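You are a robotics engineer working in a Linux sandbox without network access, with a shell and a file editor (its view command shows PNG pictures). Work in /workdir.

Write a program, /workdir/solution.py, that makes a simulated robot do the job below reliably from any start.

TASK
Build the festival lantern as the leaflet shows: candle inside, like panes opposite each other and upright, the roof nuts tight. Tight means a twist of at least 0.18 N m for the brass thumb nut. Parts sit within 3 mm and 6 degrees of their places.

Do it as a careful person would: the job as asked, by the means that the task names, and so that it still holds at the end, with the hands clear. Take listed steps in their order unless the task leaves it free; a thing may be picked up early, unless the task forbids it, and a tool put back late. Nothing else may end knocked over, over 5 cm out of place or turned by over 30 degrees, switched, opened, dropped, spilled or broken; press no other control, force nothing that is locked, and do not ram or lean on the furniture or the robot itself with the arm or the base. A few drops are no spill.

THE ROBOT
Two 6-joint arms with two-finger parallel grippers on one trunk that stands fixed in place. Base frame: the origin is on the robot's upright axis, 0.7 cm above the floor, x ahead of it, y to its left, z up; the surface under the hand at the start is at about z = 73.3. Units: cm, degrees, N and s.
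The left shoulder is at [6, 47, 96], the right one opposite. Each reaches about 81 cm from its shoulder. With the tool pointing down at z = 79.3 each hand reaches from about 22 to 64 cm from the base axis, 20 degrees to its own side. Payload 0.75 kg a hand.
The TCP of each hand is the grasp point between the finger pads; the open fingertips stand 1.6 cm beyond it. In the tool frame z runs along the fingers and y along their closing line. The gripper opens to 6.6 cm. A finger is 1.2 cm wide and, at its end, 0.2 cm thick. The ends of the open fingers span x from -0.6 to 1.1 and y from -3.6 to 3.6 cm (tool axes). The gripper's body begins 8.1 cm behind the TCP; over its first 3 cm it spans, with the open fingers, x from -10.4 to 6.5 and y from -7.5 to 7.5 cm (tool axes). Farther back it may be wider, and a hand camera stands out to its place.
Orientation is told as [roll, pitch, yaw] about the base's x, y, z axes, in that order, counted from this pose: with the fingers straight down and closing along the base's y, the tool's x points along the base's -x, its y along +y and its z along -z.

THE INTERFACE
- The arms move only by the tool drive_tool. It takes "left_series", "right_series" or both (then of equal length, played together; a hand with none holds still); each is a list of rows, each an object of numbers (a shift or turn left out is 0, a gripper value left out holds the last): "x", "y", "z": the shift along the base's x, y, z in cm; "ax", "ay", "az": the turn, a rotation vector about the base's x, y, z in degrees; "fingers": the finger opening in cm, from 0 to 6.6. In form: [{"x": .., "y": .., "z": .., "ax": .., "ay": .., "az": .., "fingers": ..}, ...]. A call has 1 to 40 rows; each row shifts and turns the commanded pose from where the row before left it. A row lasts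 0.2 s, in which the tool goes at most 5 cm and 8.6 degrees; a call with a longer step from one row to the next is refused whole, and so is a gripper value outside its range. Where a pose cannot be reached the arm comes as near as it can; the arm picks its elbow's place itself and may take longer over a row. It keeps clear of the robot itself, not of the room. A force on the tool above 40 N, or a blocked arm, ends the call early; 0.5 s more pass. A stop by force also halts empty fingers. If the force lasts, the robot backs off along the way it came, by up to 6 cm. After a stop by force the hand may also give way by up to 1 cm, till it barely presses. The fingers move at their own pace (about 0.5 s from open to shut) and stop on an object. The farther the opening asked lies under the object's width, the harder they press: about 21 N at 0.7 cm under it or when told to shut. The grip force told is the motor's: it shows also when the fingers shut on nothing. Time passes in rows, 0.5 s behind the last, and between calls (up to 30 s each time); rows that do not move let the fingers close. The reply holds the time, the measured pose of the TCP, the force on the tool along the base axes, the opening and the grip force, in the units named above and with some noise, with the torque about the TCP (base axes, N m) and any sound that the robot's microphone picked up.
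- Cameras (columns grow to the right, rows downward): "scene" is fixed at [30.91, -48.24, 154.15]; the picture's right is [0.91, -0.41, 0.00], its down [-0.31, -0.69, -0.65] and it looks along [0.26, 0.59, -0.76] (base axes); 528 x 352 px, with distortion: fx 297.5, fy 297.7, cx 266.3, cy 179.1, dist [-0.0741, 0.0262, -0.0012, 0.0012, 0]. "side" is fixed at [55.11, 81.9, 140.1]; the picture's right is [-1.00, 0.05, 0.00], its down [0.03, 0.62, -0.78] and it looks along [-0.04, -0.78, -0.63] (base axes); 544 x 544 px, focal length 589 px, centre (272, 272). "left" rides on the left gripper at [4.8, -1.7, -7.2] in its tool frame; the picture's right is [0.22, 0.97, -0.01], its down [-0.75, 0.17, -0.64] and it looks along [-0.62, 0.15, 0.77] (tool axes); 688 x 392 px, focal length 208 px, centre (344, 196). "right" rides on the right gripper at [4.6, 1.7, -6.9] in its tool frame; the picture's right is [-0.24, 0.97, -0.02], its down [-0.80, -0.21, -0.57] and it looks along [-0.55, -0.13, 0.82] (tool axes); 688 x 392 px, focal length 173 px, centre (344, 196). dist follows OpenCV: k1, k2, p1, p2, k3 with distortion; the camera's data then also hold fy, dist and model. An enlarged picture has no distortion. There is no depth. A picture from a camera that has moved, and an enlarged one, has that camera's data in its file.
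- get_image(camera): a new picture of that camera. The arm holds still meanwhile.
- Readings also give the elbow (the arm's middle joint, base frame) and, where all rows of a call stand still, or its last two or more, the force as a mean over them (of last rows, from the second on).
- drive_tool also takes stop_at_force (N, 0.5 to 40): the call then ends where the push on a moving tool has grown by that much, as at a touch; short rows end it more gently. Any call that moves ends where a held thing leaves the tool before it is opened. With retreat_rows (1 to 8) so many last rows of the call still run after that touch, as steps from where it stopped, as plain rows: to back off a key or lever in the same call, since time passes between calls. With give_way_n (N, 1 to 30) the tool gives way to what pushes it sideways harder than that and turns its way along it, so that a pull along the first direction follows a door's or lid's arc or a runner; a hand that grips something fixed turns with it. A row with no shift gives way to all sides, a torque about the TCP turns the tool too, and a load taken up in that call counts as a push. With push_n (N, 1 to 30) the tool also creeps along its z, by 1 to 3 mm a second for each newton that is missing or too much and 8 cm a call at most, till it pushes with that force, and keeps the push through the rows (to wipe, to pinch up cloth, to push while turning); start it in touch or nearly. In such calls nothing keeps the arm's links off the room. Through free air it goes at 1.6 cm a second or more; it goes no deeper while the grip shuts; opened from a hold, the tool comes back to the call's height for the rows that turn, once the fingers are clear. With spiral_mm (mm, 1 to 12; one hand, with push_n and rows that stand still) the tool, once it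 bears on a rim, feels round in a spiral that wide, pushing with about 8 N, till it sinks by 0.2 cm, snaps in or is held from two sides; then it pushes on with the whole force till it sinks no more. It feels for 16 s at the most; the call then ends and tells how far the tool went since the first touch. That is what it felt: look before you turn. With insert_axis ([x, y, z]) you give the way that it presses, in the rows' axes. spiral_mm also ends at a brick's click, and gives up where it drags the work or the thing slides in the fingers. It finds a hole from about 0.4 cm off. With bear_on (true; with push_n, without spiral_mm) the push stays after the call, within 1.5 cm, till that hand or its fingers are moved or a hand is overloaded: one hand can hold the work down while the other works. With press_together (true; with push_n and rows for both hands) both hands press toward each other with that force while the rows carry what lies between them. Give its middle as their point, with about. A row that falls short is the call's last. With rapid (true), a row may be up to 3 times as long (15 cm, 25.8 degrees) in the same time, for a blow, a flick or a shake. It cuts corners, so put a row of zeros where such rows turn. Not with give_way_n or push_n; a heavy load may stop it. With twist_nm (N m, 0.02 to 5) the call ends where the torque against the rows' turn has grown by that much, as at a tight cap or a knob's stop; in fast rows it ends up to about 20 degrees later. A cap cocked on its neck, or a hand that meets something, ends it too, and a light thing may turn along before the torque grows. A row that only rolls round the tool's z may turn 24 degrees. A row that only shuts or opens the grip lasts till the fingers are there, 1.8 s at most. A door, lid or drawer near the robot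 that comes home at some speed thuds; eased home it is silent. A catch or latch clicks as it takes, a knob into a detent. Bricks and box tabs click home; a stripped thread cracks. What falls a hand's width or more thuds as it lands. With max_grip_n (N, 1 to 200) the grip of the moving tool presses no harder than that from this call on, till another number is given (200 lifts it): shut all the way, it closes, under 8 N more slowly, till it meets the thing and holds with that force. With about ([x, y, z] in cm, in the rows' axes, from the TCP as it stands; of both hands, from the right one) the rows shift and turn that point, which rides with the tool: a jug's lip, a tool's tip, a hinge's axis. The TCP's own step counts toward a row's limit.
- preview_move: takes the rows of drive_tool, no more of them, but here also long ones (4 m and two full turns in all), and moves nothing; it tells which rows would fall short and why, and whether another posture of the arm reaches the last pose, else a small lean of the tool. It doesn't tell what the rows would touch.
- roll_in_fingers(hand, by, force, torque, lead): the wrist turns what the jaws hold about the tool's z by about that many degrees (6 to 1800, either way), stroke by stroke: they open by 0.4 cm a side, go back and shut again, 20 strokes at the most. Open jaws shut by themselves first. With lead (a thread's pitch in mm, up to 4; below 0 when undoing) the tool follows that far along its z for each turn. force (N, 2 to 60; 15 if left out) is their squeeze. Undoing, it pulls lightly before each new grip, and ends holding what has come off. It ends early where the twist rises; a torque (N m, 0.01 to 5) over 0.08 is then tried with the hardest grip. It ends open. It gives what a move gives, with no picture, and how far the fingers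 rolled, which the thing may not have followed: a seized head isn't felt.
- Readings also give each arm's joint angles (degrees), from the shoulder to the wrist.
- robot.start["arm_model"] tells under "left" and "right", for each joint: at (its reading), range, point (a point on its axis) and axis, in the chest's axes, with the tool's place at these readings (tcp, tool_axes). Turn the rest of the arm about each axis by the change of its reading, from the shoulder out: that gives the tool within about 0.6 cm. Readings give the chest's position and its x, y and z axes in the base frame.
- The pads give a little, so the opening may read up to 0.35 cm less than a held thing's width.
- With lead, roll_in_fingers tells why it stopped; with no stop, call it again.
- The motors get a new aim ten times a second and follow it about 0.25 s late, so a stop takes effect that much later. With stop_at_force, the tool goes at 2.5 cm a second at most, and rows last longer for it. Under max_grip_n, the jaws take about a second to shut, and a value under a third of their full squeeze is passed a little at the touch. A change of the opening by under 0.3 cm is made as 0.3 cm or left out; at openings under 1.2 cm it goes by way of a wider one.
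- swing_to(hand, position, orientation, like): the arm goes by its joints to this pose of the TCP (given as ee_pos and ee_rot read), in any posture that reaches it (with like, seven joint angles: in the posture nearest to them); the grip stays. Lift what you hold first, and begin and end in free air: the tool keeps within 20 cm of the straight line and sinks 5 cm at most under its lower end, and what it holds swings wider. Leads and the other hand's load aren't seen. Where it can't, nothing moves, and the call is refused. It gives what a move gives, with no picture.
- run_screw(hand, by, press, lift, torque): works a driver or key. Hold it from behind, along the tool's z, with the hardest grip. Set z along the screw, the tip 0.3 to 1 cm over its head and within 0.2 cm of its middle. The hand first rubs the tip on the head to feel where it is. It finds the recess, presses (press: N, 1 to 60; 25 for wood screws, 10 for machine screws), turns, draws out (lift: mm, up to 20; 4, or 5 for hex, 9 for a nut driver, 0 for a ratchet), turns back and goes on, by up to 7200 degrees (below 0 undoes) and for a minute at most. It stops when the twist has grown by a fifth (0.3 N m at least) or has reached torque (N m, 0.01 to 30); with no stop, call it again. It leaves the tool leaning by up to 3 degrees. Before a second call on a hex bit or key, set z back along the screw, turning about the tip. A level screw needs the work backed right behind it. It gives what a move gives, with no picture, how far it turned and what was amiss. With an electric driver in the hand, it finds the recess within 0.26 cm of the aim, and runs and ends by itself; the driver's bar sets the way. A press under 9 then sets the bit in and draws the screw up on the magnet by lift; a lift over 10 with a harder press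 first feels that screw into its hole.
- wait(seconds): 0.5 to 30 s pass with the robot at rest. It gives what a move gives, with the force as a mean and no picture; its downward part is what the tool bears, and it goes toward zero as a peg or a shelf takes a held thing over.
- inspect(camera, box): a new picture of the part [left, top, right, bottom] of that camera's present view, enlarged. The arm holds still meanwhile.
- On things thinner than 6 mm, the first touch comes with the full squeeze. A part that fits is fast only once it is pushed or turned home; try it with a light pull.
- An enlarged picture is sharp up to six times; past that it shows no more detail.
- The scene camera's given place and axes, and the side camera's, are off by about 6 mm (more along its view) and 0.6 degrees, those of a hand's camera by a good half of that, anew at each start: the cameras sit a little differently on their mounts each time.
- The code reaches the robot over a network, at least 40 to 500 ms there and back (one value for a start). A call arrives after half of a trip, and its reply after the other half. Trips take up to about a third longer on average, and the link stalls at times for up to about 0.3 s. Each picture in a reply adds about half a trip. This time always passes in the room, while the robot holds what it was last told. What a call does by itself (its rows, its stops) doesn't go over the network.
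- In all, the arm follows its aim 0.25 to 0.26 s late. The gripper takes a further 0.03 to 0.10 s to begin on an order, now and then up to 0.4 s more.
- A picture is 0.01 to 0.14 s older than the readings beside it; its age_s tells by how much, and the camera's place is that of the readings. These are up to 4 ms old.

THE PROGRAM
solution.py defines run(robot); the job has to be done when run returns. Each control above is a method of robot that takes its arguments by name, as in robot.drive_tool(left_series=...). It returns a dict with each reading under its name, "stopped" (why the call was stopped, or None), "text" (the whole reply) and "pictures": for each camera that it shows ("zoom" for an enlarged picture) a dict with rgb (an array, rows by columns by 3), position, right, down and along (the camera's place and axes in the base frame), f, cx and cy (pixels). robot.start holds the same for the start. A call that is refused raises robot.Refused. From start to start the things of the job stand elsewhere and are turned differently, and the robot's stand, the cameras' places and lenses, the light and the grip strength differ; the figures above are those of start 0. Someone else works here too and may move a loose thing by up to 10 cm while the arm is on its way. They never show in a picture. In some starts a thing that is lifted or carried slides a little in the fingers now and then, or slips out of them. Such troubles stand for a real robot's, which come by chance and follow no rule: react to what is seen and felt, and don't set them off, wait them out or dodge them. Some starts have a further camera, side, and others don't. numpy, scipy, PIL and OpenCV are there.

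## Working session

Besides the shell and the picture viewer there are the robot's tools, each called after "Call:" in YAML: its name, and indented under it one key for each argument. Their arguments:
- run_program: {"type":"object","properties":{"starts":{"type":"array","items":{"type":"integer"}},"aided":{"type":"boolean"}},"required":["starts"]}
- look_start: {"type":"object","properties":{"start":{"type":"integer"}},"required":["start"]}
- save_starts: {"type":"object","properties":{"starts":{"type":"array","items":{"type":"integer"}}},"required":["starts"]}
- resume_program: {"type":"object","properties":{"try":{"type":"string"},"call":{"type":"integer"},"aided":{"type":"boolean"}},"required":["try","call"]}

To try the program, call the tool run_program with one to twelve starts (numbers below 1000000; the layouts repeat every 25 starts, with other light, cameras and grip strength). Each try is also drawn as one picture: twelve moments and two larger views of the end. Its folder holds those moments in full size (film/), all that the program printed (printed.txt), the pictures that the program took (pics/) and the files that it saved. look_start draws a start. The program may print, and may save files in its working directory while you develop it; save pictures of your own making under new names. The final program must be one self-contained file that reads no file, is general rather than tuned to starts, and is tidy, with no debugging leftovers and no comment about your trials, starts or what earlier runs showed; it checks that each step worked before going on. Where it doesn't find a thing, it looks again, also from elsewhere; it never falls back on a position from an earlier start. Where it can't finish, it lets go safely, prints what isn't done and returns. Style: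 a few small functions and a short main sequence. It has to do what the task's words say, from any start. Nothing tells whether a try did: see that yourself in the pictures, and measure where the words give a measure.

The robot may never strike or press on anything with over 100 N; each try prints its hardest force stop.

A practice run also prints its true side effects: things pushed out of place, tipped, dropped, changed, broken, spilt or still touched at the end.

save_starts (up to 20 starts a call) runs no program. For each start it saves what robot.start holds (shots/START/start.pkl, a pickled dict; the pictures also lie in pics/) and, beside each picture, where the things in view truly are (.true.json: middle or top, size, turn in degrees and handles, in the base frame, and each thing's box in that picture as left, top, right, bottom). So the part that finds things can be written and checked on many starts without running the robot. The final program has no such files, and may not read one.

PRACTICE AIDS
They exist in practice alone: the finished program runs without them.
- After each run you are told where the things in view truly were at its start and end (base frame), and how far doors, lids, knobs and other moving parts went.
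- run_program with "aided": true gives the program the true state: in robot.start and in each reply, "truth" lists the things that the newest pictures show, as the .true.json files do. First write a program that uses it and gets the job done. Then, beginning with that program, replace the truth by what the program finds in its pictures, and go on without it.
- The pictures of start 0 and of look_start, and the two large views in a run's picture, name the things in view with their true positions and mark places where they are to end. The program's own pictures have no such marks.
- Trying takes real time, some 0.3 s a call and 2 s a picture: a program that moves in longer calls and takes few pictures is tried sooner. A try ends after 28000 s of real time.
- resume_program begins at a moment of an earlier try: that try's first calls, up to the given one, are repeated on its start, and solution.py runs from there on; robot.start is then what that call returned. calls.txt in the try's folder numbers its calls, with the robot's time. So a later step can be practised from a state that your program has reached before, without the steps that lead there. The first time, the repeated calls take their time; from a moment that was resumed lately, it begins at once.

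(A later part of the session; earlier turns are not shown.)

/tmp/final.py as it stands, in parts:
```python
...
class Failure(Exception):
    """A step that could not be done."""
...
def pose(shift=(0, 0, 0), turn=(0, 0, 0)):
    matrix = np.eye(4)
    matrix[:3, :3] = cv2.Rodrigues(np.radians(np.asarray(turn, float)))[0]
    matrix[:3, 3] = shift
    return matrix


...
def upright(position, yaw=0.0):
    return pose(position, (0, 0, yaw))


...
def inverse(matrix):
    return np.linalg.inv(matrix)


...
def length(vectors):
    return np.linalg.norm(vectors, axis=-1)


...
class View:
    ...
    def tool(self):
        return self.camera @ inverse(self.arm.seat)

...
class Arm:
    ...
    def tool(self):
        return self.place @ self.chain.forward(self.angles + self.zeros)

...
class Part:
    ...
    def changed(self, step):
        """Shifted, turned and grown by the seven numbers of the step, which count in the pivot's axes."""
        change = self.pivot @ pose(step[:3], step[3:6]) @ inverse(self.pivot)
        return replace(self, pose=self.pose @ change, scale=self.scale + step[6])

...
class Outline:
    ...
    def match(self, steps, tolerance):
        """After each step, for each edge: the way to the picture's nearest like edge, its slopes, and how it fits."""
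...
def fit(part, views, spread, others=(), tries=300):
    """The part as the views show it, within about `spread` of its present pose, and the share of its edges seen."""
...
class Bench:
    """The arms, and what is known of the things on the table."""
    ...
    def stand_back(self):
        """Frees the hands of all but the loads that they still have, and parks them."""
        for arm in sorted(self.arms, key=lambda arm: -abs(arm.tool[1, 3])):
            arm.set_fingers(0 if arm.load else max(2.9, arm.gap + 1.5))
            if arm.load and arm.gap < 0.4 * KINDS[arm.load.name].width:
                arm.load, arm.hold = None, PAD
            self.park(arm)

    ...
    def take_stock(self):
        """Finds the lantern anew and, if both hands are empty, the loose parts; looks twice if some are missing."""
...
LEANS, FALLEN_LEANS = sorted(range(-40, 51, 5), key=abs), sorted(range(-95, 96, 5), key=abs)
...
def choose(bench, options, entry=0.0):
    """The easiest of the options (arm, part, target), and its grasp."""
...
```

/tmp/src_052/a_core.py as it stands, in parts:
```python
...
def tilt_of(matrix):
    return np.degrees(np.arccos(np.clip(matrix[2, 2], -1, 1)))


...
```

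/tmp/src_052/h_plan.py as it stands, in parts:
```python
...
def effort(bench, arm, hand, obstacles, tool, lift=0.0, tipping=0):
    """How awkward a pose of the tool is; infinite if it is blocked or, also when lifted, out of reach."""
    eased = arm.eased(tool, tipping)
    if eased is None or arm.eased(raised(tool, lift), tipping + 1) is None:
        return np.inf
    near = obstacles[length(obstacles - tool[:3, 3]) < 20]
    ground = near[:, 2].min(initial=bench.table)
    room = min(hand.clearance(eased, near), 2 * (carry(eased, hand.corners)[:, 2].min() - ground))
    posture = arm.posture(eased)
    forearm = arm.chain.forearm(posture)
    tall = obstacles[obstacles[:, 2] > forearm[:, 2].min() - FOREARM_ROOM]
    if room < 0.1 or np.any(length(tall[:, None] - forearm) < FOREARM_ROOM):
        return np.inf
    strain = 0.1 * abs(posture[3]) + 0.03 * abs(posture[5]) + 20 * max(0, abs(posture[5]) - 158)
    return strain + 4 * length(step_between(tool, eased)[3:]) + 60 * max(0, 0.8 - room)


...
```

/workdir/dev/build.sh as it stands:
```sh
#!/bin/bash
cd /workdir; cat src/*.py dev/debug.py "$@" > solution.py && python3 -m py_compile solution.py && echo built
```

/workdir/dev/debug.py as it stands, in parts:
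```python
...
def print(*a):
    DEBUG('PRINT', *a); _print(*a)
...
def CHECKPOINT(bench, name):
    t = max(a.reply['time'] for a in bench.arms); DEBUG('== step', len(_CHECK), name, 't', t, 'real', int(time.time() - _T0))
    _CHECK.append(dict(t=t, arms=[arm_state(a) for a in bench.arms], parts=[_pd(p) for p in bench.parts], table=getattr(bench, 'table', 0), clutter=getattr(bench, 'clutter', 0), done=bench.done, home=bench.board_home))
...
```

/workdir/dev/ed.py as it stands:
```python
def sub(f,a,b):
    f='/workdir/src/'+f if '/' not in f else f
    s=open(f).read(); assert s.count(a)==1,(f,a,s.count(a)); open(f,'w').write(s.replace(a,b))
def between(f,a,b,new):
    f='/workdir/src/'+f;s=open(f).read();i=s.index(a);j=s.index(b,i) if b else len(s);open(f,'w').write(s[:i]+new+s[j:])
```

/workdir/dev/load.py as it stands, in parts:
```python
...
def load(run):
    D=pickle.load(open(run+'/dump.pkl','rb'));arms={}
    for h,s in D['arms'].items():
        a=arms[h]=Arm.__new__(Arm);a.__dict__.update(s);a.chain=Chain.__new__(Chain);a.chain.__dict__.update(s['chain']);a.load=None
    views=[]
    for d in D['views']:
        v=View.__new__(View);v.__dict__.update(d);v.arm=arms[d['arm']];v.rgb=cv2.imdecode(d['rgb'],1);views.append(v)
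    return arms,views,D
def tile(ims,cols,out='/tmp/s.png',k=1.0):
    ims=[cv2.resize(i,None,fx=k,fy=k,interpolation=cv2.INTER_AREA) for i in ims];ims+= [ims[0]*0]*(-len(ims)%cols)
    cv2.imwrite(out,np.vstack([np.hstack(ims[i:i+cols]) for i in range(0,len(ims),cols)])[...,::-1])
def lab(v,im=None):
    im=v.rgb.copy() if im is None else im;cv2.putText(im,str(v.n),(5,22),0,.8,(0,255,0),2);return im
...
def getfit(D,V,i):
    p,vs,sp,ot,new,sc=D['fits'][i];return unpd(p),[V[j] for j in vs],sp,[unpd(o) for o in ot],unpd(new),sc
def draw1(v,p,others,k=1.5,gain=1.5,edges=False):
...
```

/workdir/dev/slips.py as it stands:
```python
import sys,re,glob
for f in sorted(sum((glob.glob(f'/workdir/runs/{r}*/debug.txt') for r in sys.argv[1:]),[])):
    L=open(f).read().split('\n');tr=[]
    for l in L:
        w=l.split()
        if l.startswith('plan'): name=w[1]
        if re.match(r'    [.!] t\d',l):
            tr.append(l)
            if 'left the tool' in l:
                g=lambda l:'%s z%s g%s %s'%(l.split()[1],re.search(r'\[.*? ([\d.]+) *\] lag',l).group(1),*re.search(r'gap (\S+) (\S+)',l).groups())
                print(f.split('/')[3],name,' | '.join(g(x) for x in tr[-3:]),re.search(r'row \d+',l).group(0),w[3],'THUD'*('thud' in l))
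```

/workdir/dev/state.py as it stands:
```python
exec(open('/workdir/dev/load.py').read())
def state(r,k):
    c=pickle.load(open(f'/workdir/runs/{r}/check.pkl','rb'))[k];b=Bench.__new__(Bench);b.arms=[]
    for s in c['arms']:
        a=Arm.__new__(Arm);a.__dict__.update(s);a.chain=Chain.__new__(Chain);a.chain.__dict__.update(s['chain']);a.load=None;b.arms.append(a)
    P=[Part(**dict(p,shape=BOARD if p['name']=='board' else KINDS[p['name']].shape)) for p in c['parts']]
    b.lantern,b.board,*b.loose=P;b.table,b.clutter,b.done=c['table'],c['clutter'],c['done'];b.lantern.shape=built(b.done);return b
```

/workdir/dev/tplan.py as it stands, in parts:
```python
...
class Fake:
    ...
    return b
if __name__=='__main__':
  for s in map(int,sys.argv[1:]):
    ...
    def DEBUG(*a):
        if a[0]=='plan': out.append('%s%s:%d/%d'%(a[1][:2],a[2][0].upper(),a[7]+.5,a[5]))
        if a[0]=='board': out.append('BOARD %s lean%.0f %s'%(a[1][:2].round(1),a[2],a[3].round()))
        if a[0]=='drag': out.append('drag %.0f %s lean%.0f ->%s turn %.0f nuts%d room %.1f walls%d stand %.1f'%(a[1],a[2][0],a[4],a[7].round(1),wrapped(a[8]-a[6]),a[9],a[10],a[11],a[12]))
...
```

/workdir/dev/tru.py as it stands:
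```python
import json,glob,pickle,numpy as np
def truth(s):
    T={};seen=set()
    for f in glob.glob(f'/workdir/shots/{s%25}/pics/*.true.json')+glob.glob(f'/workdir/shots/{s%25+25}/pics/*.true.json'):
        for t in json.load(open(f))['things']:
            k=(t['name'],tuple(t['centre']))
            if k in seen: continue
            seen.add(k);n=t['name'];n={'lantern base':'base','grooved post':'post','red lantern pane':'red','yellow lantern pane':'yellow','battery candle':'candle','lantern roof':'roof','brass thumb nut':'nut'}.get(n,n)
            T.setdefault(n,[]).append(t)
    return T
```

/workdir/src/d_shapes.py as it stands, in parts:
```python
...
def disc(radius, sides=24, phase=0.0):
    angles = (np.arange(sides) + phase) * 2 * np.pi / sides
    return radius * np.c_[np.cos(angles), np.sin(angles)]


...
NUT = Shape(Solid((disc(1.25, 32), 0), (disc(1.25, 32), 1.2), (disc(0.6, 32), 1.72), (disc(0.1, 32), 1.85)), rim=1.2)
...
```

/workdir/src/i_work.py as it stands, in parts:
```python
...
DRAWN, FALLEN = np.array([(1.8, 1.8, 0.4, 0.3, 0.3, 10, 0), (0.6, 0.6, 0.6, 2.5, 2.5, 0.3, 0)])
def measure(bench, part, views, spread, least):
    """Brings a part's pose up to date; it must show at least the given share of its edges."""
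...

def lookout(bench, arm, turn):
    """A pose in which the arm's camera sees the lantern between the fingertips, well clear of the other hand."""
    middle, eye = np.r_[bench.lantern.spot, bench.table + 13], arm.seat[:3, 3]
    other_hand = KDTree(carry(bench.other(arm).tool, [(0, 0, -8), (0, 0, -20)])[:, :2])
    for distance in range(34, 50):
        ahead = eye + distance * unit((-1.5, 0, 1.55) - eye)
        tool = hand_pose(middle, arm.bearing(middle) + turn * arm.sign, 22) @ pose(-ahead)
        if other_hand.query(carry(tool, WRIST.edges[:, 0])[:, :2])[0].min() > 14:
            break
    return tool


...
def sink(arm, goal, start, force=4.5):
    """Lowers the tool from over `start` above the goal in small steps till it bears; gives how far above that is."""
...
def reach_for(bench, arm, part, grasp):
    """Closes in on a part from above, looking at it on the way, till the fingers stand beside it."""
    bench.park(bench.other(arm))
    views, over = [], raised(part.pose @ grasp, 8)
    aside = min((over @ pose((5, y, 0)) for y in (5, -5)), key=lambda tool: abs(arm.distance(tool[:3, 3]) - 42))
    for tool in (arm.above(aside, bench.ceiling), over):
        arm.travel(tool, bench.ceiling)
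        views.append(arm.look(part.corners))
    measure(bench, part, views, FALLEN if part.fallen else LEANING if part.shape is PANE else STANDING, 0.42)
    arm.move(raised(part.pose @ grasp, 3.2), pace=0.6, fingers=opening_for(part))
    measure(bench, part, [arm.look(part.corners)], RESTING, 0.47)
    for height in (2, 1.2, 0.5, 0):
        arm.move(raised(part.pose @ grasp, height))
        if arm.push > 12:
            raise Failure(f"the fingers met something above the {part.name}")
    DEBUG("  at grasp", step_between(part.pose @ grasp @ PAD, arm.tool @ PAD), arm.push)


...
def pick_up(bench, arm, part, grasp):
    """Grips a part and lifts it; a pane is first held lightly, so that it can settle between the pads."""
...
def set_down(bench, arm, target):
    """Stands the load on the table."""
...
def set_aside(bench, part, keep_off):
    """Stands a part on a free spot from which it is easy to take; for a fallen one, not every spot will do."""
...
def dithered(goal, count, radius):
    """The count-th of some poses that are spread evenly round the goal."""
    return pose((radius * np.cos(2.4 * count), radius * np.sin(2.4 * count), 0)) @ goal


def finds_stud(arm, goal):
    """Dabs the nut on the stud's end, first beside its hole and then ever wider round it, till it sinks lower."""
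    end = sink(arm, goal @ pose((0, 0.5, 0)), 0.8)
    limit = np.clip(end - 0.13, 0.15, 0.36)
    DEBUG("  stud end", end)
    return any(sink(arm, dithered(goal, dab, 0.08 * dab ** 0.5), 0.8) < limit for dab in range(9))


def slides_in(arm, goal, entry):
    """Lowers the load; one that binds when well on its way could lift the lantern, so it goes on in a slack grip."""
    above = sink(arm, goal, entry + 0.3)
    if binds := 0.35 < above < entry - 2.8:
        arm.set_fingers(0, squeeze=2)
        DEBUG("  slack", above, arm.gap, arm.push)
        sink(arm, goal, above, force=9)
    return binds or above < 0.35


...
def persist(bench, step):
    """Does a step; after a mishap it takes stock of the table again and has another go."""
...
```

```bash
cd /workdir && sed -n 30,60p dev/load.py; cat > /tmp/v.py <<'EOF'
exec(open('/workdir/dev/state.py').read())
arms,V,D=load('runs/052_start72')
tile([lab(V[i]) for i in (192,193,195,196,197,198)],2)
EOF
python3 /tmp/v.py
```

```text
def tp(t): return upright(np.array(t['centre'])-[0,0,t['size'][2]/2],t['yaw'])
def loadc(run,s,flip=False):
    arms,V,D=load(run);E,X=pickle.load(open(f'/workdir/cal/{s}.pkl','rb'))
    for h,a in arms.items():
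        if flip: a.chain=Chain(pickle.load(open(f'/workdir/shots/{s}/start.pkl','rb')),h)
        a.correct(E[h])
    for v in V:
        if flip and v.arm.side=='left': v.angles=v.angles*[-1,1,1,-1,1,-1]
        v.camera=v.arm.camera(v.angles)
    return arms,V,X
def unpd(d):
    sh=Shape.__new__(Shape);sh.__dict__.update(d['shape'])
    for S in (BASE,POST,PANE,CANDLE,ROOF,NUT):
        if S.corners.shape==sh.corners.shape and np.allclose(S.corners,sh.corners,atol=.2): sh=S
    return Part(**dict(d,shape=sh))
def getfit(D,V,i):
    p,vs,sp,ot,new,sc=D['fits'][i];return unpd(p),[V[j] for j in vs],sp,[unpd(o) for o in ot],unpd(new),sc
def draw1(v,p,others,k=1.5,gain=1.5,edges=False):
    im=cv2.resize(cv2.convertScaleAbs(v.rgb,alpha=gain),None,fx=k,fy=k,interpolation=cv2.INTER_CUBIC)
    if edges:
        for (x,y),m in zip(v.edges[0].data[:,:2],v.edges[1]): im[min(int((y+.5)*k),im.shape[0]-1),min(int((x+.5)*k),im.shape[1]-1)]=(0,255*m,255)
    o=Outline(p,v,others,3000)
    if len(o.pixels):
        for (x,y),w in zip(o.pixels,o.match(np.zeros((1,7)),.06)[2][:,0]): cv2.circle(im,(int(((x+.5)*k-.5)*16),int(((y+.5)*k-.5)*16)),20,(0,255,0) if w>.4 else (255,0,255),-1,cv2.LINE_AA,4)
    return lab(v,cv2.resize(im,(int(688*k),int(392*k))))
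```

View /tmp/s.png

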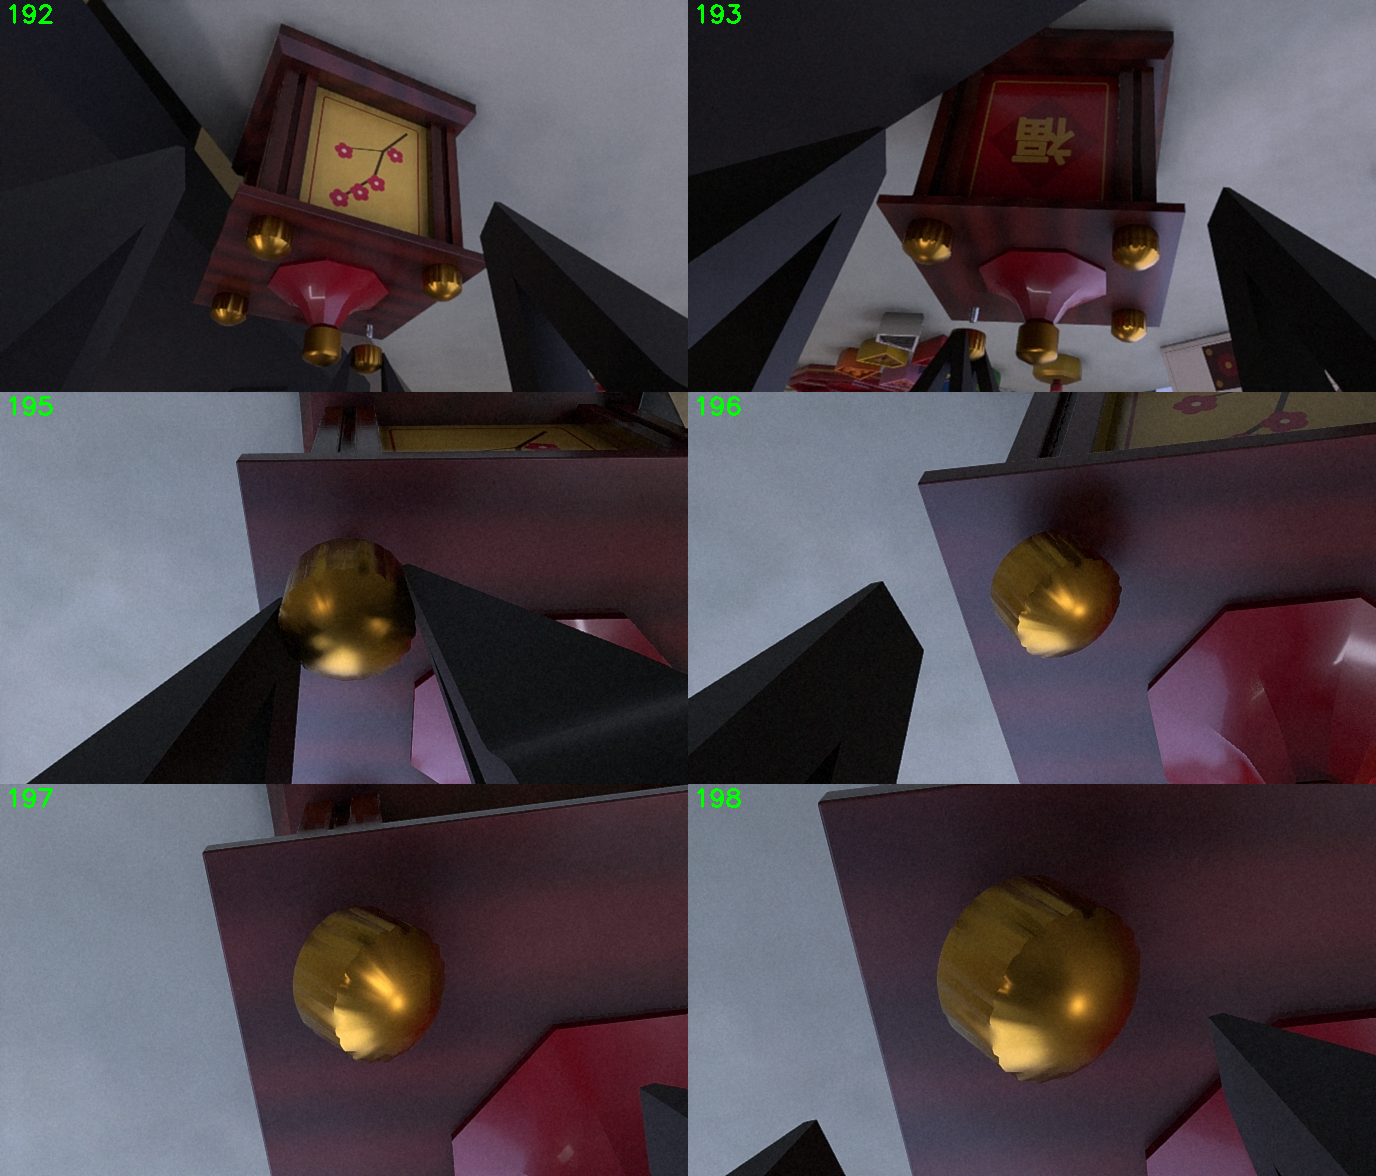

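```bash
cd /workdir && sed -n 2052,2354p runs/052_start62/debug.txt | grep -A0 "f=[5-9]..$\|measure\|grip\|PRINT" | cut -c1-100 | tr '\n' ';' | cut -c1-1800; echo; cat > /tmp/dab.py <<'EOF'
import glob,re
for f in sorted(glob.glob('/workdir/runs/0[45][289]_*/debug.txt')):
    if '/042' in f: continue
    L=[l for l in open(f) if re.match(r'\s+(down|stud end|measure|grip|seen)',l)]
    out=[]
    for i,l in enumerate(L):
        if 'stud end' in l:
            dabs=[];j=i+1
            while j<len(L) and 'down' in L[j]:
                m=re.search(r'down (\S+) \[(.*)\] (\S+)',L[j]);h=float(m[1]);z=float(m[2].split()[2])
                if h>1.05: dabs.append(None)
                dabs[-1]='%.2f'%z;j+=1
            out.append(l.split()[2]+'>'+','.join(dabs))
    print(f.split('/')[3][:3]+f.split('/')[3][9:],' | '.join(out))
EOF
python3 /tmp/dab.py
```

```text
    . view 225 right f=958;--;    . view 226 right f=953;--;  measure nut 0.44 [-0.1  -0.09 -0.01 -0.   -0.   -0.  ] [ 32.33 -26.14  73.81];--;    . view 227 right f=953;--;  measure nut 0.46 [ 0.08  0.04  0.   -0.   -0.    0.  ] [ 32.4  -26.11  73.81];PRINT Mishap: the nut is not where it was.;--;    . view 258 right f=965;--;    . view 259 right f=965;--;  measure nut 0.44 [ 0.05  0.02  0.03 -0.    0.   -0.  ] [ 32.35 -26.01  74.23];--;    . view 260 right f=965;--;  measure nut 0.50 [-0.03 -0.07 -0.   -0.   -0.   -0.  ] [ 32.32 -26.09  74.23];--;  grip nut 1.71 2.35;PRINT Mishap: the fingers missed the nut.;--;    . view 291 right f=958;--;    . view 292 right f=953;--;  measure nut 0.46 [ 0.05  0.02 -0.02 -0.   -0.    0.  ] [ 33.6  -25.06  74.13];--;    . view 293 right f=953;--;  measure nut 0.49 [-0.01  0.01  0.   -0.   -0.   -0.  ] [ 33.59 -25.05  74.13];--;  grip nut 1.71 2.35;PRINT Mishap: the fingers missed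 the nut.;--;    . view 324 right f=953;--;    . view 325 right f=958;--;  measure nut 0.49 [ 0.01  0.02 -0.02 -0.   -0.    0.  ] [ 33.51 -24.92  73.97];--;    . view 326 right f=953;--;  measure nut 0.50 [ 0.05  0.02  0.    0.   -0.    0.  ] [ 33.55 -24.9   73.97];--;  grip nut 1.71 2.35;PRINT Mishap: the fingers missed the nut.;PRINT Not built in: nut;

04825 0.22>-0.05 | 0.21>-0.10 | 0.39>0.05 | 0.37>0.10
04828 0.19>0.01 | 0.37>0.19 | 0.22>0.07
04836 0.38>0.09 | 0.41>0.11 | 0.40>0.12 | 0.42>0.16
04838 0.28>-0.05 | 0.32>-0.05 | 0.26>-0.10 | 0.28>0.23,-0.10
04839 
04840 0.50>0.21 | 0.35>0.06 | 0.42>0.41,0.38,0.13 | 0.45>0.19
04843 0.44>0.42,0.40,0.42,0.40,0.19 | 0.34>0.33,0.31,0.29,0.30,0.08 | 0.11>0.07 | 0.21>0.00
04845 0.30>-0.06 | 0.18>0.21,-0.22 | 0.14>-0.24 | 0.17>-0.21
04846 
04849 
04951 0.29>0.27,0.26,0.27,0.26,0.26,-0.09 | 0.36>-0.04 | 0.44>0.08 | 0.39>0.03
04952 0.40>0.12 | 0.40>0.38,0.39,0.39,0.38,0.11 | 0.30>0.30,0.03 | 0.29>0.01
04953 0.33>0.17 | 0.21>0.02 | 0.37>0.19 | 0.32>0.13
04954 0.20>-0.06 | 0.29>0.00 | 0.30>0.04 | 0.28>0.27,0.26,0.24,0.25,0.25,-0.03
04955 0.43>0.09 | 0.37>0.01 | 0.38>0.03 | 0.25>-0.12
04956 
04957 0.28>0.06 | 0.16>-0.10 | 0.33>0.14 | 0.21>-0.00
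04958 0.32>0.00 | 0.35>0.34,0.34,0.05 | 0.14>-0.15 | 0.14>-0.08
04961 0.37>0.36,0.35,0.07 | 0.35>0.38,0.37,0.07 | 0.47>0.19 | 0.41>0.16
04964 0.36>0.14 | 0.31>0.21,0.21,0.19,-0.06 | 0.36>0.16 | 0.23>0.02
04971 0.34>0.11 | 0.27>-0.00 | 0.33>0.11 | 0.29>0.04
04974 0.30>0.07 | 0.25>0.26,0.26,0.02 | 0.36>0.12 | 0.28>0.04
05259 0.19>-0.14 | 0.39>-0.04 | 0.43>-0.01 | 0.24>-0.16
05260 0.37>0.07 | 0.31>0.23,-0.01 | 0.41>0.10 | 0.36>0.04
05262 0.36>0.17 | 0.42>0.23 | 0.40>0.20
05263 0.27>0.28,0.28,-0.09 | 0.30>-0.09 | 0.30>-0.13 | 0.28>-0.04
05265 0.38>0.11 | 0.27>-0.01 | 0.33>0.05 | 0.34>0.05
05266 0.34>-0.03 | 0.39>-0.01 | 0.30>-0.10 | 0.21>-0.18
05267 0.42>0.03 | 0.34>-0.02 | 0.34>-0.04 | 0.36>-0.03
05268 0.40>0.18 | 0.33>0.12 | 0.30>0.07 | 0.23>0.03
05269 0.32>0.05 | 0.38>0.10 | 0.33>0.06 | 0.20>-0.08
05272 0.33>0.33,-0.05 | 0.38>0.31,-0.01 | 0.23>-0.14 | 0.07>0.03
05273 0.40>0.21 | 0.41>0.24 | 0.33>0.16 | 0.34>0.19
05281 0.28>0.28,0.25,0.26,-0.15 | 0.52>0.10 | 0.43>0.04 | 0.21>-0.15
```

```bash
cd /workdir && cat > /tmp/v.py <<'EOF'
exec(open('/workdir/dev/state.py').read())
import time
def attitude(p,vs,others):
    mid=pose((0,0,0.8*p.scale));res=[]
    for turn in [pose()]+[pose(turn=(0,0,y))@pose(turn=(0,90,0)) for y in range(0,360,45)]+[pose(turn=(0,180,0))]:
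        g=replace(p,pose=p.pose@mid@turn@inverse(mid),pivot=mid)
        f,a=fit(g,vs,np.array([.5,.5,.5,25,25,0,0]),others,100)
        res.append((a,f))
    return res
if __name__=='__main__':
  ims=[]
  for run,sets in (('052_start62',[(225,226),(258,259),(291,292)]),('052_start72',[(196,197)])):
    arms,V,D=load('runs/'+run)
    for s in sets:
        i=next(i for i,f in enumerate(D['fits']) if tuple(f[1])==s)
        p,vs,sp,ot,new,sc=getfit(D,V,i);t=time.time()
        res=attitude(new,vs,ot);print(run,s,'%.2f'%sc,['%.2f/%d'%(a,tilt_of(f.pose)) for a,f in res],time.time()-t)
        f=max(res,key=lambda r:r[0])[1];print(f.pose[:3,2],f.pose[:3,3])
        ims+=[draw1(v,f,ot,k=0.7) for v in vs]
  tile(ims,4,k=0.8)
EOF
OMP_NUM_THREADS=1 python3 /tmp/v.py
```

```text
052_start62 (225, 226) 0.44 ['0.52/11', '0.45/97', '0.51/80', '0.43/87', '0.49/91', '0.47/83', '0.46/81', '0.35/103', '0.70/93', '0.47/175'] 0.43136048316955566
[ 0.74 -0.67 -0.06] [ 32.02 -25.67  74.92]
052_start62 (258, 259) 0.44 ['0.46/10', '0.40/102', '0.50/88', '0.38/89', '0.51/94', '0.38/85', '0.47/82', '0.48/86', '0.71/92', '0.46/170'] 0.495635986328125
[ 0.73 -0.68 -0.05] [ 31.95 -25.67  75.09]
052_start62 (291, 292) 0.46 ['0.49/4', '0.43/102', '0.39/84', '0.38/87', '0.48/92', '0.43/85', '0.40/82', '0.49/91', '0.69/92', '0.50/174'] 0.639110803604126
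[ 0.49 -0.87 -0.04] [ 33.3  -24.58  75.07]
052_start72 (196, 197) 0.48 ['0.49/5', '0.45/92', '0.46/86', '0.44/91', '0.48/81', '0.43/84', '0.49/87', '0.46/86', '0.47/93', '0.48/166'] 0.48029017448425293
[-0.05 -0.07  1.  ] [30.04 -1.21 89.11]
```

View /tmp/s.png

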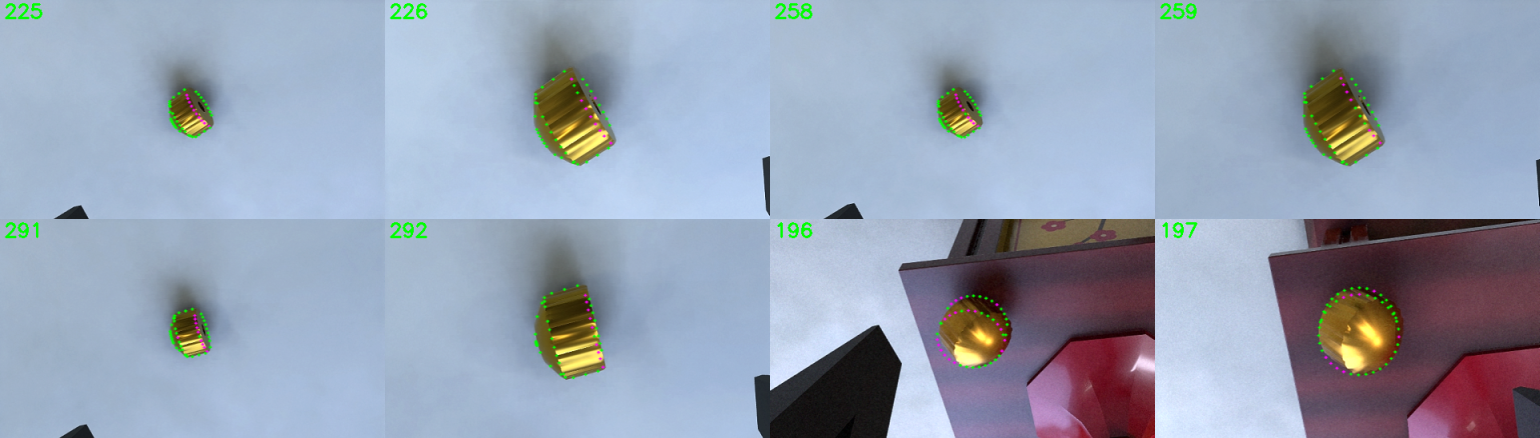

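```bash
cd /workdir && cat > /tmp/v2.py <<'EOF'
exec(open('/workdir/dev/state.py').read())
import time
def attitude(p,vs,others):
    mid=pose((0,0,0.8*p.scale));res=[]
    for turn in [pose()]+[pose(turn=(*d,0)) for t in (25,90,160) for d in disc(t,12)]:
        g=replace(p,pose=p.pose@mid@turn@inverse(mid),pivot=mid)
        f,a=fit(g,vs,np.array([.5,.5,.5,20,20,0,0]),others,60)
        res.append((a,f))
    return res
for run in sys.argv[1:]:
    arms,V,D=load(run);out=[]
    for i,f in enumerate(D['fits']):
        if f[0]['name']=='nut' and len(f[1])==2 and abs(f[2][0]-0.6)<1e-6:
            p,vs,sp,ot,new,sc=getfit(D,V,i)
            res=attitude(new,vs,ot);a,f=max(res[1:],key=lambda r:r[0]);far=max(r[0] for r in res if tilt_of(r[1].pose)>15)
            out.append('%s%d,%d/%d>%d/%d'%('S' if new.pose[2,3]>82 else 't',sc*100,res[0][0]*100,tilt_of(res[0][1].pose),a*100,tilt_of(f.pose))+('!!' if far>max(sc,res[0][0]) else ''))
    print(run[5:8]+run[14:],' '.join(out),flush=True)
EOF
export OMP_NUM_THREADS=1; (python3 /tmp/v2.py runs/052_* > /tmp/a.txt & python3 /tmp/v2.py runs/049_* > /tmp/b.txt; wait); cat /tmp/a.txt /tmp/b.txt
```

```text
05259 t72,73/0>66/4 t66,67/0>61/175 S76,77/0>61/173 t65,68/4>67/13 S72,72/0>71/1 t71,72/1>65/18 S72,72/0>70/0 t65,66/3>62/6 S77,77/0>76/179
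05260 t67,72/4>67/11 t71,72/1>67/4 S74,74/0>76/178!! t66,69/1>66/6 t66,69/2>62/23 S73,74/1>63/172 t71,71/0>70/2 S69,71/1>56/12 t72,74/1>70/5 S68,71/1>61/8
05262 t75,76/1>74/3 t73,76/1>71/4 S77,78/0>64/173 t70,74/4>67/12 S77,77/0>64/176 t72,74/1>70/175 S78,79/0>79/0 t74,75/1>73/175 t43,47/3>68/93!! t43,46/10>73/92!! t45,49/4>72/92!! t49,50/1>71/92!!
05263 t72,72/1>67/175 t73,74/1>65/174 t71,71/1>71/4 S83,84/0>82/178 t72,74/2>71/174 S75,75/0>67/176 t67,67/2>66/173 S79,80/0>80/178 t73,74/1>68/175 S77,77/0>78/1!!
05265 t65,66/2>63/7 t64,63/2>60/173 S72,72/0>73/179!! t73,74/0>66/8 S76,75/0>74/1 t69,69/0>64/174 S75,76/0>68/15 t71,71/0>66/174 S68,69/0>58/16
05266 t74,75/0>71/5 S77,77/0>65/172 t73,73/0>67/174 S81,81/0>80/179 t67,71/2>68/174 S77,77/0>71/178 t71,72/1>68/9 S76,77/1>64/13
05267 t68,72/0>61/8 t71,71/0>68/4 S79,79/0>79/178!! t70,71/1>69/12 S72,73/0>66/12 t69,70/1>66/175 S71,73/1>58/172 t65,68/2>65/6 t69,73/2>68/4 S66,66/0>58/172
05268 t67,67/1>68/175!! S77,77/0>67/176 t69,70/1>67/175 S73,73/0>68/177 t70,72/0>68/3 S70,71/0>60/176 t62,64/4>64/7!! S74,74/0>74/1
05269 t80,79/0>72/174 t65,67/0>69/174!! t77,77/1>76/177 S79,78/0>71/177 t73,73/1>73/2 S78,79/0>67/20 t68,69/1>66/7 S78,79/0>80/178!! t75,75/0>71/6 S75,75/0>75/178!!
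05272 t72,74/0>67/3 S79,79/0>68/174 t73,73/0>68/176 S72,71/0>57/174 t67,68/0>64/6 S70,70/0>61/176 t65,66/2>63/6 S48,49/4>75/36!! t19,20/4>45/74!!
05273 t75,75/0>73/1 t71,72/1>65/175 S77,78/0>73/178 t71,71/4>70/11 S67,68/0>62/15 t72,73/0>67/7 S69,71/0>64/177 t70,70/2>65/8 S79,79/0>80/178!!
05281 t70,72/1>67/5 t72,72/0>68/4 S70,69/0>57/16 t68,67/1>64/3 S77,78/0>64/9 t63,63/2>62/176 S74,74/0>59/172 t70,71/0>69/1 S75,75/0>74/1
04951 t72,73/1>65/5 S76,77/0>77/178!! t73,73/0>67/4 S79,78/0>65/172 t63,67/4>66/9 S77,77/0>64/174 t71,72/1>69/175 S72,73/0>65/175
04952 t68,69/0>65/8 t69,69/1>66/4 S80,80/0>68/174 t69,70/4>67/13 S76,77/1>62/174 t70,73/1>71/175 S78,78/0>77/178 t64,67/1>67/175 S67,67/0>54/23
04953 t76,76/0>68/174 t67,68/2>68/174!! S78,79/0>74/177 t64,69/5>68/172 S79,80/0>78/178 t64,68/4>68/174 S77,77/0>78/179!! t64,66/4>63/7 S66,69/4>68/178
04954 t70,70/2>69/7 S72,73/1>70/12 t65,67/4>64/14 S78,78/0>64/173 t72,71/1>68/5 S65,65/0>60/171 t70,71/0>70/175 S75,74/0>61/174
04955 t67,67/0>62/5 t67,70/1>64/7 S81,81/0>67/173 t69,70/1>68/169 S76,75/0>64/173 t65,68/1>65/8 t67,68/1>65/4 S79,80/0>77/179 t67,68/0>65/6 S71,70/0>68/178
04956 t67,68/1>65/4
04957 t67,68/1>63/174 t68,69/0>63/174 S82,82/0>81/178 t64,67/3>69/13 S72,73/0>60/175 t68,68/0>63/5 S68,68/0>60/175 t65,66/1>61/20 S61,62/1>53/16
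04958 t68,69/1>66/174 t66,68/1>61/6 S78,78/0>70/177 t63,63/3>65/167!! S74,74/0>61/175 t66,68/1>65/2 S73,73/0>71/0 t66,67/1>65/4 S74,73/0>73/178
04961 t71,71/0>68/174 S76,76/0>62/172 t67,71/1>69/5 S73,72/0>73/179!! t71,73/0>68/5 S72,74/0>72/179 t72,73/0>66/2 S79,79/0>80/179!!
04964 t68,68/0>65/4 t69,67/0>62/3 t63,67/7>66/15 S73,75/0>59/175 t69,70/1>71/11 S69,72/0>69/179 t68,70/1>63/173 S68,71/1>69/179 t71,72/0>70/0 S75,76/0>77/179!!
04971 t70,72/1>67/6 t73,75/1>73/3 S77,79/0>68/175 t67,69/2>67/8 S76,76/0>67/175 t65,69/2>67/4 S80,78/0>81/179!! t70,70/0>67/19 S78,79/0>79/179!!
04974 t75,75/0>72/176 t71,71/1>70/2 S78,78/0>66/175 t72,76/2>70/5 S74,74/0>65/176 t71,72/1>71/175 S70,70/1>69/2 t63,67/3>65/174 S69,69/0>59/173
```

```bash
cd /workdir && python3 dev/slips.py 04 | cut -c1-150; python3 dev/slips.py 03 | cut -c1-150; python3 dev/slips.py 02 | cut -c1-150; grep -n "^find nut\|^stock" runs/052_start72/debug.txt | awk -F: '$1>2009 && $1<2253' | sort -k7 -n | awk '{ if ($NF>0.29) print }' | cut -c1-220 | tail; cat exp/drop.py
```

```text
042_start11 nut t200.0 z83.31 g0.82 28N | t209.0 z83.11 g0.34 28N | t212.7 z83.44 g0.00 22N row 12 n26 
042_start14 nut t1769.3 z93.74 g2.52 32N | t1771.7 z93.25 g2.30 32N | t1773.7 z92.42 g0.00 25N row 4 n5 
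042_start14 nut t2283.7 z93.04 g2.28 34N | t2285.5 z92.97 g2.24 33N | t2287.8 z92.86 g0.00 23N row 5 n5 
042_start15 nut t1762.3 z102.52 g6.57 0N | t1763.4 z91.08 g2.24 27N | t1765.3 z97.22 g0.00 16N row 5 n7 
042_start17 yellow t1366.1 z84.89 g2.89 0N | t1368.2 z84.69 g1.40 8N | t1371.0 z86.17 g0.78 7N row 6 n6 
042_start17 yellow t1373.5 z102.42 g6.56 0N | t1374.6 z86.17 g0.78 7N | t1377.6 z93.69 g0.00 8N row 7 n13 
042_start21 nut t1804.5 z90.75 g2.05 21N | t1806.7 z98.38 g2.00 20N | t1809.5 z104.9 g0.00 19N row 9 n24 THUD
044_start17 yellow t1363.9 z84.35 g2.89 0N | t1366.3 z84.52 g1.16 4N | t1369.2 z86.9 g0.00 26N row 6 n6 
047_start17 nut t2182.7 z75. g4.40 0N | t2184.2 z74.98 g2.51 33N | t2187.1 z77.18 g0.00 24N row 6 n6 
048_start36 nut t232.8 z83.06 g0.10 23N | t235.0 z83.05 g0.00 20N | t237.5 z83.5 g0.00 18N row 5 n7 
048_start38 roof t1451.9 z80.25 g2.12 24N | t1452.9 z80.26 g2.12 24N | t1455.3 z91.16 g0.00 20N row 9 n13 
048_start43 roof t1597.8 z82.24 g2.17 33N | t1598.6 z82.24 g2.17 33N | t1601.5 z95. g0.00 26N row 10 n13 
048_start45 nut t1525.8 z74.94 g2.36 20N | t1527.5 z77.35 g2.44 0N | t1528.0 z77.4 g0.00 15N row 1 n1 
048_start45 nut t2314.0 z89.57 g2.25 20N | t2315.4 z89.69 g2.08 20N | t2317.1 z89.6 g0.00 15N row 4 n4 
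048_start46 nut t175.2 z94.34 g2.38 33N | t179.6 z95.02 g2.38 33N | t181.2 z89.22 g0.00 25N row 6 n13 THUD
048_start46 post t697.1 z85.79 g4.00 0N | t698.1 z85.78 g2.12 33N | t700.0 z88.36 g0.00 26N row 6 n6 
049_start51 roof t1243.1 z79.67 g2.42 32N | t1244.0 z79.67 g2.42 34N | t1246.0 z86.8 g0.00 25N row 7 n14 
049_start56 post t1619.7 z106.41 g2.20 33N | t1625.8 z105.96 g2.20 33N | t1628.4 z108.76 g0.00 19N row 7 n17 THUD
037_start11 candle t190.5 z82.98 g0.82 28N | t199.5 z82.76 g0.46 28N | t202.9 z83.19 g0.00 22N row 11 n16 
039_start0 nut t1685.2 z89.95 g2.37 21N | t1686.7 z89.94 g2.34 21N | t1688.4 z89.92 g0.00 12N row 6 n6 
2092:find nut [44.51 44.76 74.11] 0.35
2098:find nut [69.26 32.83 74.25] 0.31
2122:find nut [79.45 -7.21 74.14] 0.33
2124:find nut [71.53 31.96 73.81] 0.31
2138:find nut [78.72 -3.05 74.55] 0.38
2251:stock 1.00 [('base', [28.9, 6.1, 74.1]), ('board', [57.9, 38.4, 74.3]), ('nut', [78.7, -3.1, 74.6])]
2078:find nut [50.56 25.19 74.1 ] 0.30
2128:find nut [ 55.52 -52.64  74.54] 0.30
2144:find nut [ 81.48 -63.06  74.41] 0.31
2192:find nut [ 65.59 -52.83  74.53] 0.31

def drop(b, name, place, share, k=0):
    parts=[p for p in b.loose if p.name==name]
    arm, part, target, grasp = choose(b, [(a, p, free_spots(b,a,p,[b.lantern.spot])[0]) for a in b.arms for p in parts[:2]])
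    pick_up(b, arm, part, grasp)
    top=arm.above(arm.tool,b.ceiling)
    if share<0:
        arm.move(raised(arm.tool,-share),pace=0.9); arm.move(raised(arm.tool,3),pace=0.9,fingers=5.5)
    else:
        arm.move(top,pace=0.9)
        d=np.r_[(b.lantern.spot-part.spot),0]
        arm.move(pose(d*share*0.8)@top,pace=1.3)
        arm.move(pose(d*share*1.2)@top,pace=1.3,fingers=5.5)
    arm.load,arm.hold=None,PAD;b.loose.remove(part)
def _run(robot):
    b=Bench(robot)
    persist(b,draw_near)
    for name,share in (('post',0.55),('post',0.35),('candle',0.4)):
        try: drop(b,name,None,share)
        except b.mishaps as e:
            print(e)
            for a in b.arms:
                if a.load: b.loose.remove(a.load)
                a.load,a.hold=None,PAD
    b.stand_back()
    CHECKPOINT(b,'dropped')
    b.take_stock()
    CHECKPOINT(b,'stock')
    if 'candle' in b.missing or not any(p.fallen for p in b.loose if p.name=='candle'): LEAFLET.pop(0)
    else:
        try: mount_next(b)
        except b.mishaps as e: print('candle',e);LEAFLET.pop(0);b.stand_back()
    for p in b.loose:
        if p.name=='post' and not p.fallen: p.name='other'
    try:
        for p in [p for p in b.loose if p.name=='post']: mount_next(b)
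    except b.mishaps as e: print('post',e)
    b.stand_back()
```

```bash
cd /workdir && cat > /tmp/sl.py <<'EOF'
import glob,re
for f in sorted(glob.glob('/workdir/runs/04[789]_*/debug.txt')+glob.glob('/workdir/runs/052_*/debug.txt')):
    L=[l for l in open(f) if re.match(r'\s+(measure|seen)',l) or 'left the tool' in l and 'PRINT' in l]
    out=[]
    for i,l in enumerate(L):
        if 'PRINT' in l: out.append('SLIP')
        elif 'seen' in l:
            m=re.search(r'measure (.*?) [\d.]+ \[(.*?)\]',L[i-1]);v=list(map(float,m[2].split()))
            out.append(m[1][0]+('%.1f'%v[2] if abs(v[2])>0.3 else '')+('/%.0f'%max(abs(v[3]),abs(v[4])) if max(abs(v[3]),abs(v[4]))>3 else ''))
    print(f.split('/')[3][:3]+f.split('/')[3][9:],' '.join(out))
EOF
python3 /tmp/sl.py; grep -n "^find nut" runs/052_start62/debug.txt | awk '{ if ($NF>0.31) print }' | cut -c1-60 | tr '\n' ';'
```

```text
04717 y r-0.5 n SLIP n n-0.4 n
04825 c p p p p p r r y y r n n n n
04828 c p p p p p p r r y0.4 y r n n n
04836 SLIP c p p p p p p p p p p r r y y y y y y y y y-0.6 y-0.7 r n n n n
04838 c-0.5 p p p p p p p r r y y SLIP r n n n n
04839 c p p p p p p p p p p p p p p p p p p p p p p p p p p p p p p p p p p p p p p p p p p
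04840 c p0.4 p p p p r r y y r n n n n-0.3
04843 c p p p p p p p-1.9 p r r r y-0.5 y-2.9/5 y1.1 SLIP r n n n n
04845 c p-0.4 p p p p p p p p r r y y y/9 r SLIP n n SLIP n n
04846 SLIP c p p SLIP p p-1.2 p p-0.4/3 p0.9/14 p/7 p p p p p p p p p p p p p p p p p p p p p p p p p p p p p
04849 c p p p p p p p p p p
04951 c p p p p r r-0.9 y y-1.0 SLIP r n n n n
04952 c p p p p r r r r y y y r n n n n
04953 c p p p p r r y0.6 y0.5 r n n n n
04954 c p p p0.4 p0.4 r0.4 r y y r r n n n n
04955 c p p p p p r r y y r n n n n
04956 c p-0.3 p p p p p p p p0.3 p p p p p p p p p p p p p p p p p p p p p p p/3 p-0.5 p p p p p p p
04957 c0.3 p p p p r r y y r n n n n
04958 c p p p p r r y y r n n n n
04961 c p-0.6 p p p r r y y0.3 r n n n n
04964 c p p p p r r y y r n n n n
04971 c p p p p r r-0.4 y-0.5 y r n n n n
04974 c p-1.5 p p p r r r y y/3 y y r n n n n
05259 c p p p p r r y y r n n n n
05260 c p p p p r r r y y SLIP SLIP r-0.3 n SLIP n n n
05262 c p p p p r r0.3 y0.4 y0.4 r n n n SLIP
05263 c p p p p r r y y r n n n n
05265 c p-1.3 p p p p r r y y-0.4 r n n n n
05266 c p p p p r r y y y r n n n n
05267 c p p p p r r y-0.3 y r n n n SLIP n
05268 c p p p p r r y y r n n n n
05269 c p p p p r r y0.3 y r n n n n
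05272 c p p p0.3 p0.3 r r0.4 y y r n n n n
05273 c p p p p r0.3 r y y r n n n n
05281 c p p p p r r y y r n n n n
95:find nut [ 45.58 -17.99  73.85] 0.57;97:find nut [ 52.37 -12.87  73.85] 0.57;99:find nut [ 44.63 -22.83  73.85] 0.58;101:find nut [39.59 -1.26 73.87] 0.59;2048:find nut [ 32.42 -26.05  73.81] 0.47;2136:find nut [ 32.3  -26.03  74.2 ] 0.46;2231:find nut [ 33.56 -25.08  74.15] 0.46;2326:find nut [ 33.5  -24.94  73.99] 0.46;
```

```bash
cd /workdir && cat > /tmp/e3.py <<'EOF'
exec(open('/workdir/dev/ed.py').read())
sub('i_work.py','''def lookout(''','''def tipped(bench, nut, views):
    """The pose of a nut that lies on its side or sits cocked on its stud; None if it is as it was thought to be."""
    guesses = [replace(nut, pivot=pose((0, 0, 0.8))).changed((0, 0, 0, *turn, 0, 0))
               for turn in [(0, 0), *disc(25, 12), *disc(90, 12)]]
    fits = [fit(guess, views, (0.6, 0.6, 0.5, 20, 20, 0, 0), [bench.lantern], 60) for guess in guesses]
    found, agreement = max(fits, key=lambda pair: pair[1])
    DEBUG("  tipped", fits[0][1], agreement, tilt_of(inverse(nut.pose) @ found.pose))
    if agreement > max(0.56, fits[0][1] + 0.1) and found.pose[:, 2] @ nut.pose[:, 2] < 0.96:
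        return found.pose


def lookout(''')
sub('i_work.py','''    measure(bench, part, views, FALLEN if''','''    if part.shape is NUT and (true_pose := tipped(bench, part, views)) is not None:
        part.pose = true_pose
        set_aside(bench, part, [bench.lantern.spot])
        raise Failure("a nut had tipped and was stood up again")
    measure(bench, part, views, FALLEN if''')
between('i_work.py','''    end = sink(arm, goal @ pose((0, 0.5, 0)), 0.8)''','''def slides_in''','''    heights = [sink(arm, goal @ pose((0, 0.5, 0)), 0.8)]
    for dab in range(9):
        heights.append(sink(arm, dithered(goal, dab, 0.08 * dab ** 0.5), 0.8))
        DEBUG("  dabs", np.array(heights))
        if heights[-1] < min(max(heights) - 0.14, 0.36):
            return True
    return False


''')
sub('h_plan.py','''    return strain + 4 *''','''    return strain + 100 * abs(tool[2, 1]) + 4 *''')
EOF
python3 /tmp/e3.py; sed -n '/^def finds_stud/,/^def insert/p' src/i_work.py; cat dev/resume.py
```

```text
def finds_stud(arm, goal):
    """Dabs the nut on the stud's end, first beside its hole and then ever wider round it, till it sinks lower."""
    heights = [sink(arm, goal @ pose((0, 0.5, 0)), 0.8)]
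    for dab in range(9):
        heights.append(sink(arm, dithered(goal, dab, 0.08 * dab ** 0.5), 0.8))
        DEBUG("  dabs", np.array(heights))
        if heights[-1] < min(max(heights) - 0.14, 0.36):
            return True
    return False


def slides_in(arm, goal, entry):
    """Lowers the load; one that binds when well on its way could lift the lantern, so it goes on in a slack grip."""
    above = sink(arm, goal, entry + 0.3)
    if binds := 0.35 < above < entry - 2.8:
        arm.set_fingers(0, squeeze=2)
        DEBUG("  slack", above, arm.gap, arm.push)
        sink(arm, goal, above, force=9)
    return binds or above < 0.35


def insert(bench, arm, place):
# usage: resume.py RUN STEP [count]  -> builds solution.py that goes on from that checkpoint
import sys,pickle,zlib,base64,os,numpy as np
r,k=sys.argv[1],int(sys.argv[2]);count=int(sys.argv[3]) if len(sys.argv)>3 else 99
c=pickle.load(open(f'/workdir/runs/{r}/check.pkl','rb'))[k];c.setdefault('done',k)
for a in c['arms']: a['lens']=dict(a['lens'],rgb=a['lens']['rgb']*0);a['reply']={x:y for x,y in a['reply'].items() if x!='pictures'}
for p in c['parts']: p.pop('shape')
c['clutter']=np.float16(c['clutter'])
call=[l.split()[0] for l in open(f'/workdir/runs/{r}/calls.txt') if l[0].isdigit() and abs(float(l.split()[1])-c['t'])<.35][0]
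open('/tmp/preset.py','w').write('''
import zlib,base64
_C=pickle.loads(zlib.decompress(base64.b64decode(%r)))
def _run(robot):
    b=Bench.__new__(Bench);b.arms=[]
    for s in _C['arms']:
        a=Arm.__new__(Arm);a.__dict__.update(s);a.chain=Chain.__new__(Chain);a.chain.__dict__.update(s['chain']);a.load=None;a.robot=robot;b.arms.append(a)
    P=[Part(**p,shape=BOARD if p['name']=='board' else KINDS[p['name']].shape) for p in _C['parts']]
    b.lantern,b.board,*b.loose=P;b.table,b.clutter,b.done,b.surveys,b.mishaps=_C['table'],np.float32(_C['clutter']),_C['done'],1,(Failure,robot.Refused)
    b.lantern.shape=built(b.done);b.board_home=_C.get("home")
    if 'experiment' in globals(): return experiment(robot,b)
    for _ in LEAFLET[b.done:][:%d]:
        if %r: persist(b,mount_next)
        else: mount_next(b)
    tidy_up(b)
'''%(base64.b64encode(zlib.compress(pickle.dumps(c))),count,'P' in os.environ))
os.system('/workdir/dev/build.sh /tmp/preset.py '+os.environ.get('EXP',''));print('try',r,'call',call)
```

```bash
cd /workdir && P=1 python3 dev/resume.py 052_start62 14
```

```text
built
try 052_start62 call 1331
```

Call:
resume_program:
  try: "052_start62"
  call: 1331

```text
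start 62: the simulator could not run this start; take another
```

```bash
cd /workdir; ls -t runs | head -3; ls runs/053* ; ls -la solution.py; free -g | head -2
```

```text
053_start62
052_start68
052_start62
printed.txt
solution.py
-rw-r--r-- 1 agent agent 395641 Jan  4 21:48 solution.py
               total        used        free      shared  buff/cache   available
Mem:               3           0           3           0           0           3
```

```bash
cd /workdir && cat runs/053_start62/printed.txt | cut -c1-300; sed -n '1325,1336p' runs/052_start62/calls.txt | cut -c1-120
```

```text
1325 2996.9 s drive_tool
1326 2997.2 s get_image
1327 3001.2 s drive_tool
1328 3001.4 s get_image
1329 3004.2 s drive_tool
1330 3004.5 s get_image
1331 3008.8 s drive_tool
1332 3009.1 s get_image
1333 3017.3 s drive_tool
1334 3020.7 s drive_tool
1335 3021.1 s inspect
1336 3023.2 s drive_tool
```

```bash
cd /workdir && cat > exp/lay.py <<'EOF'

def _run(robot):
    b=Bench(robot)
    persist(b,draw_near)
    rng=np.random.default_rng(int(abs(b.lantern.spot[0])*1000))
    nuts=[p for p in b.loose if p.name=='nut']
    laid=[]
    for nut in nuts[:3]:
        try:
            yaws=rng.uniform(0,360,2)
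            T=[upright((*nut.spot,b.table+1.25*nut.scale),y)@pose(turn=(0,90,0))@pose((0,0,-0.8)) for y in yaws]
            global LEANS
            keep=LEANS;LEANS=FALLEN_LEANS
            try: arm,part,target,grasp=choose(b,[(a,nut,t) for a in b.arms for t in T],18)
            finally: LEANS=keep
            pick_up(b,arm,part,grasp);set_down(b,arm,target);laid.append(target[:2,3])
        except b.mishaps as e: print('lay',e);b.stand_back()
    for spot in laid:
        b.take_stock()
        CHECKPOINT(b,'laid')
        nut=min([p for p in b.loose if p.name=='nut'],key=lambda p:length(p.spot-spot))
        try: set_aside(b,nut,[b.lantern.spot]);print('no tip seen',nut.spot)
        except b.mishaps as e: print(e,nut.spot)
    b.stand_back()
EOF
dev/build.sh exp/lay.py
```

```text
built
```

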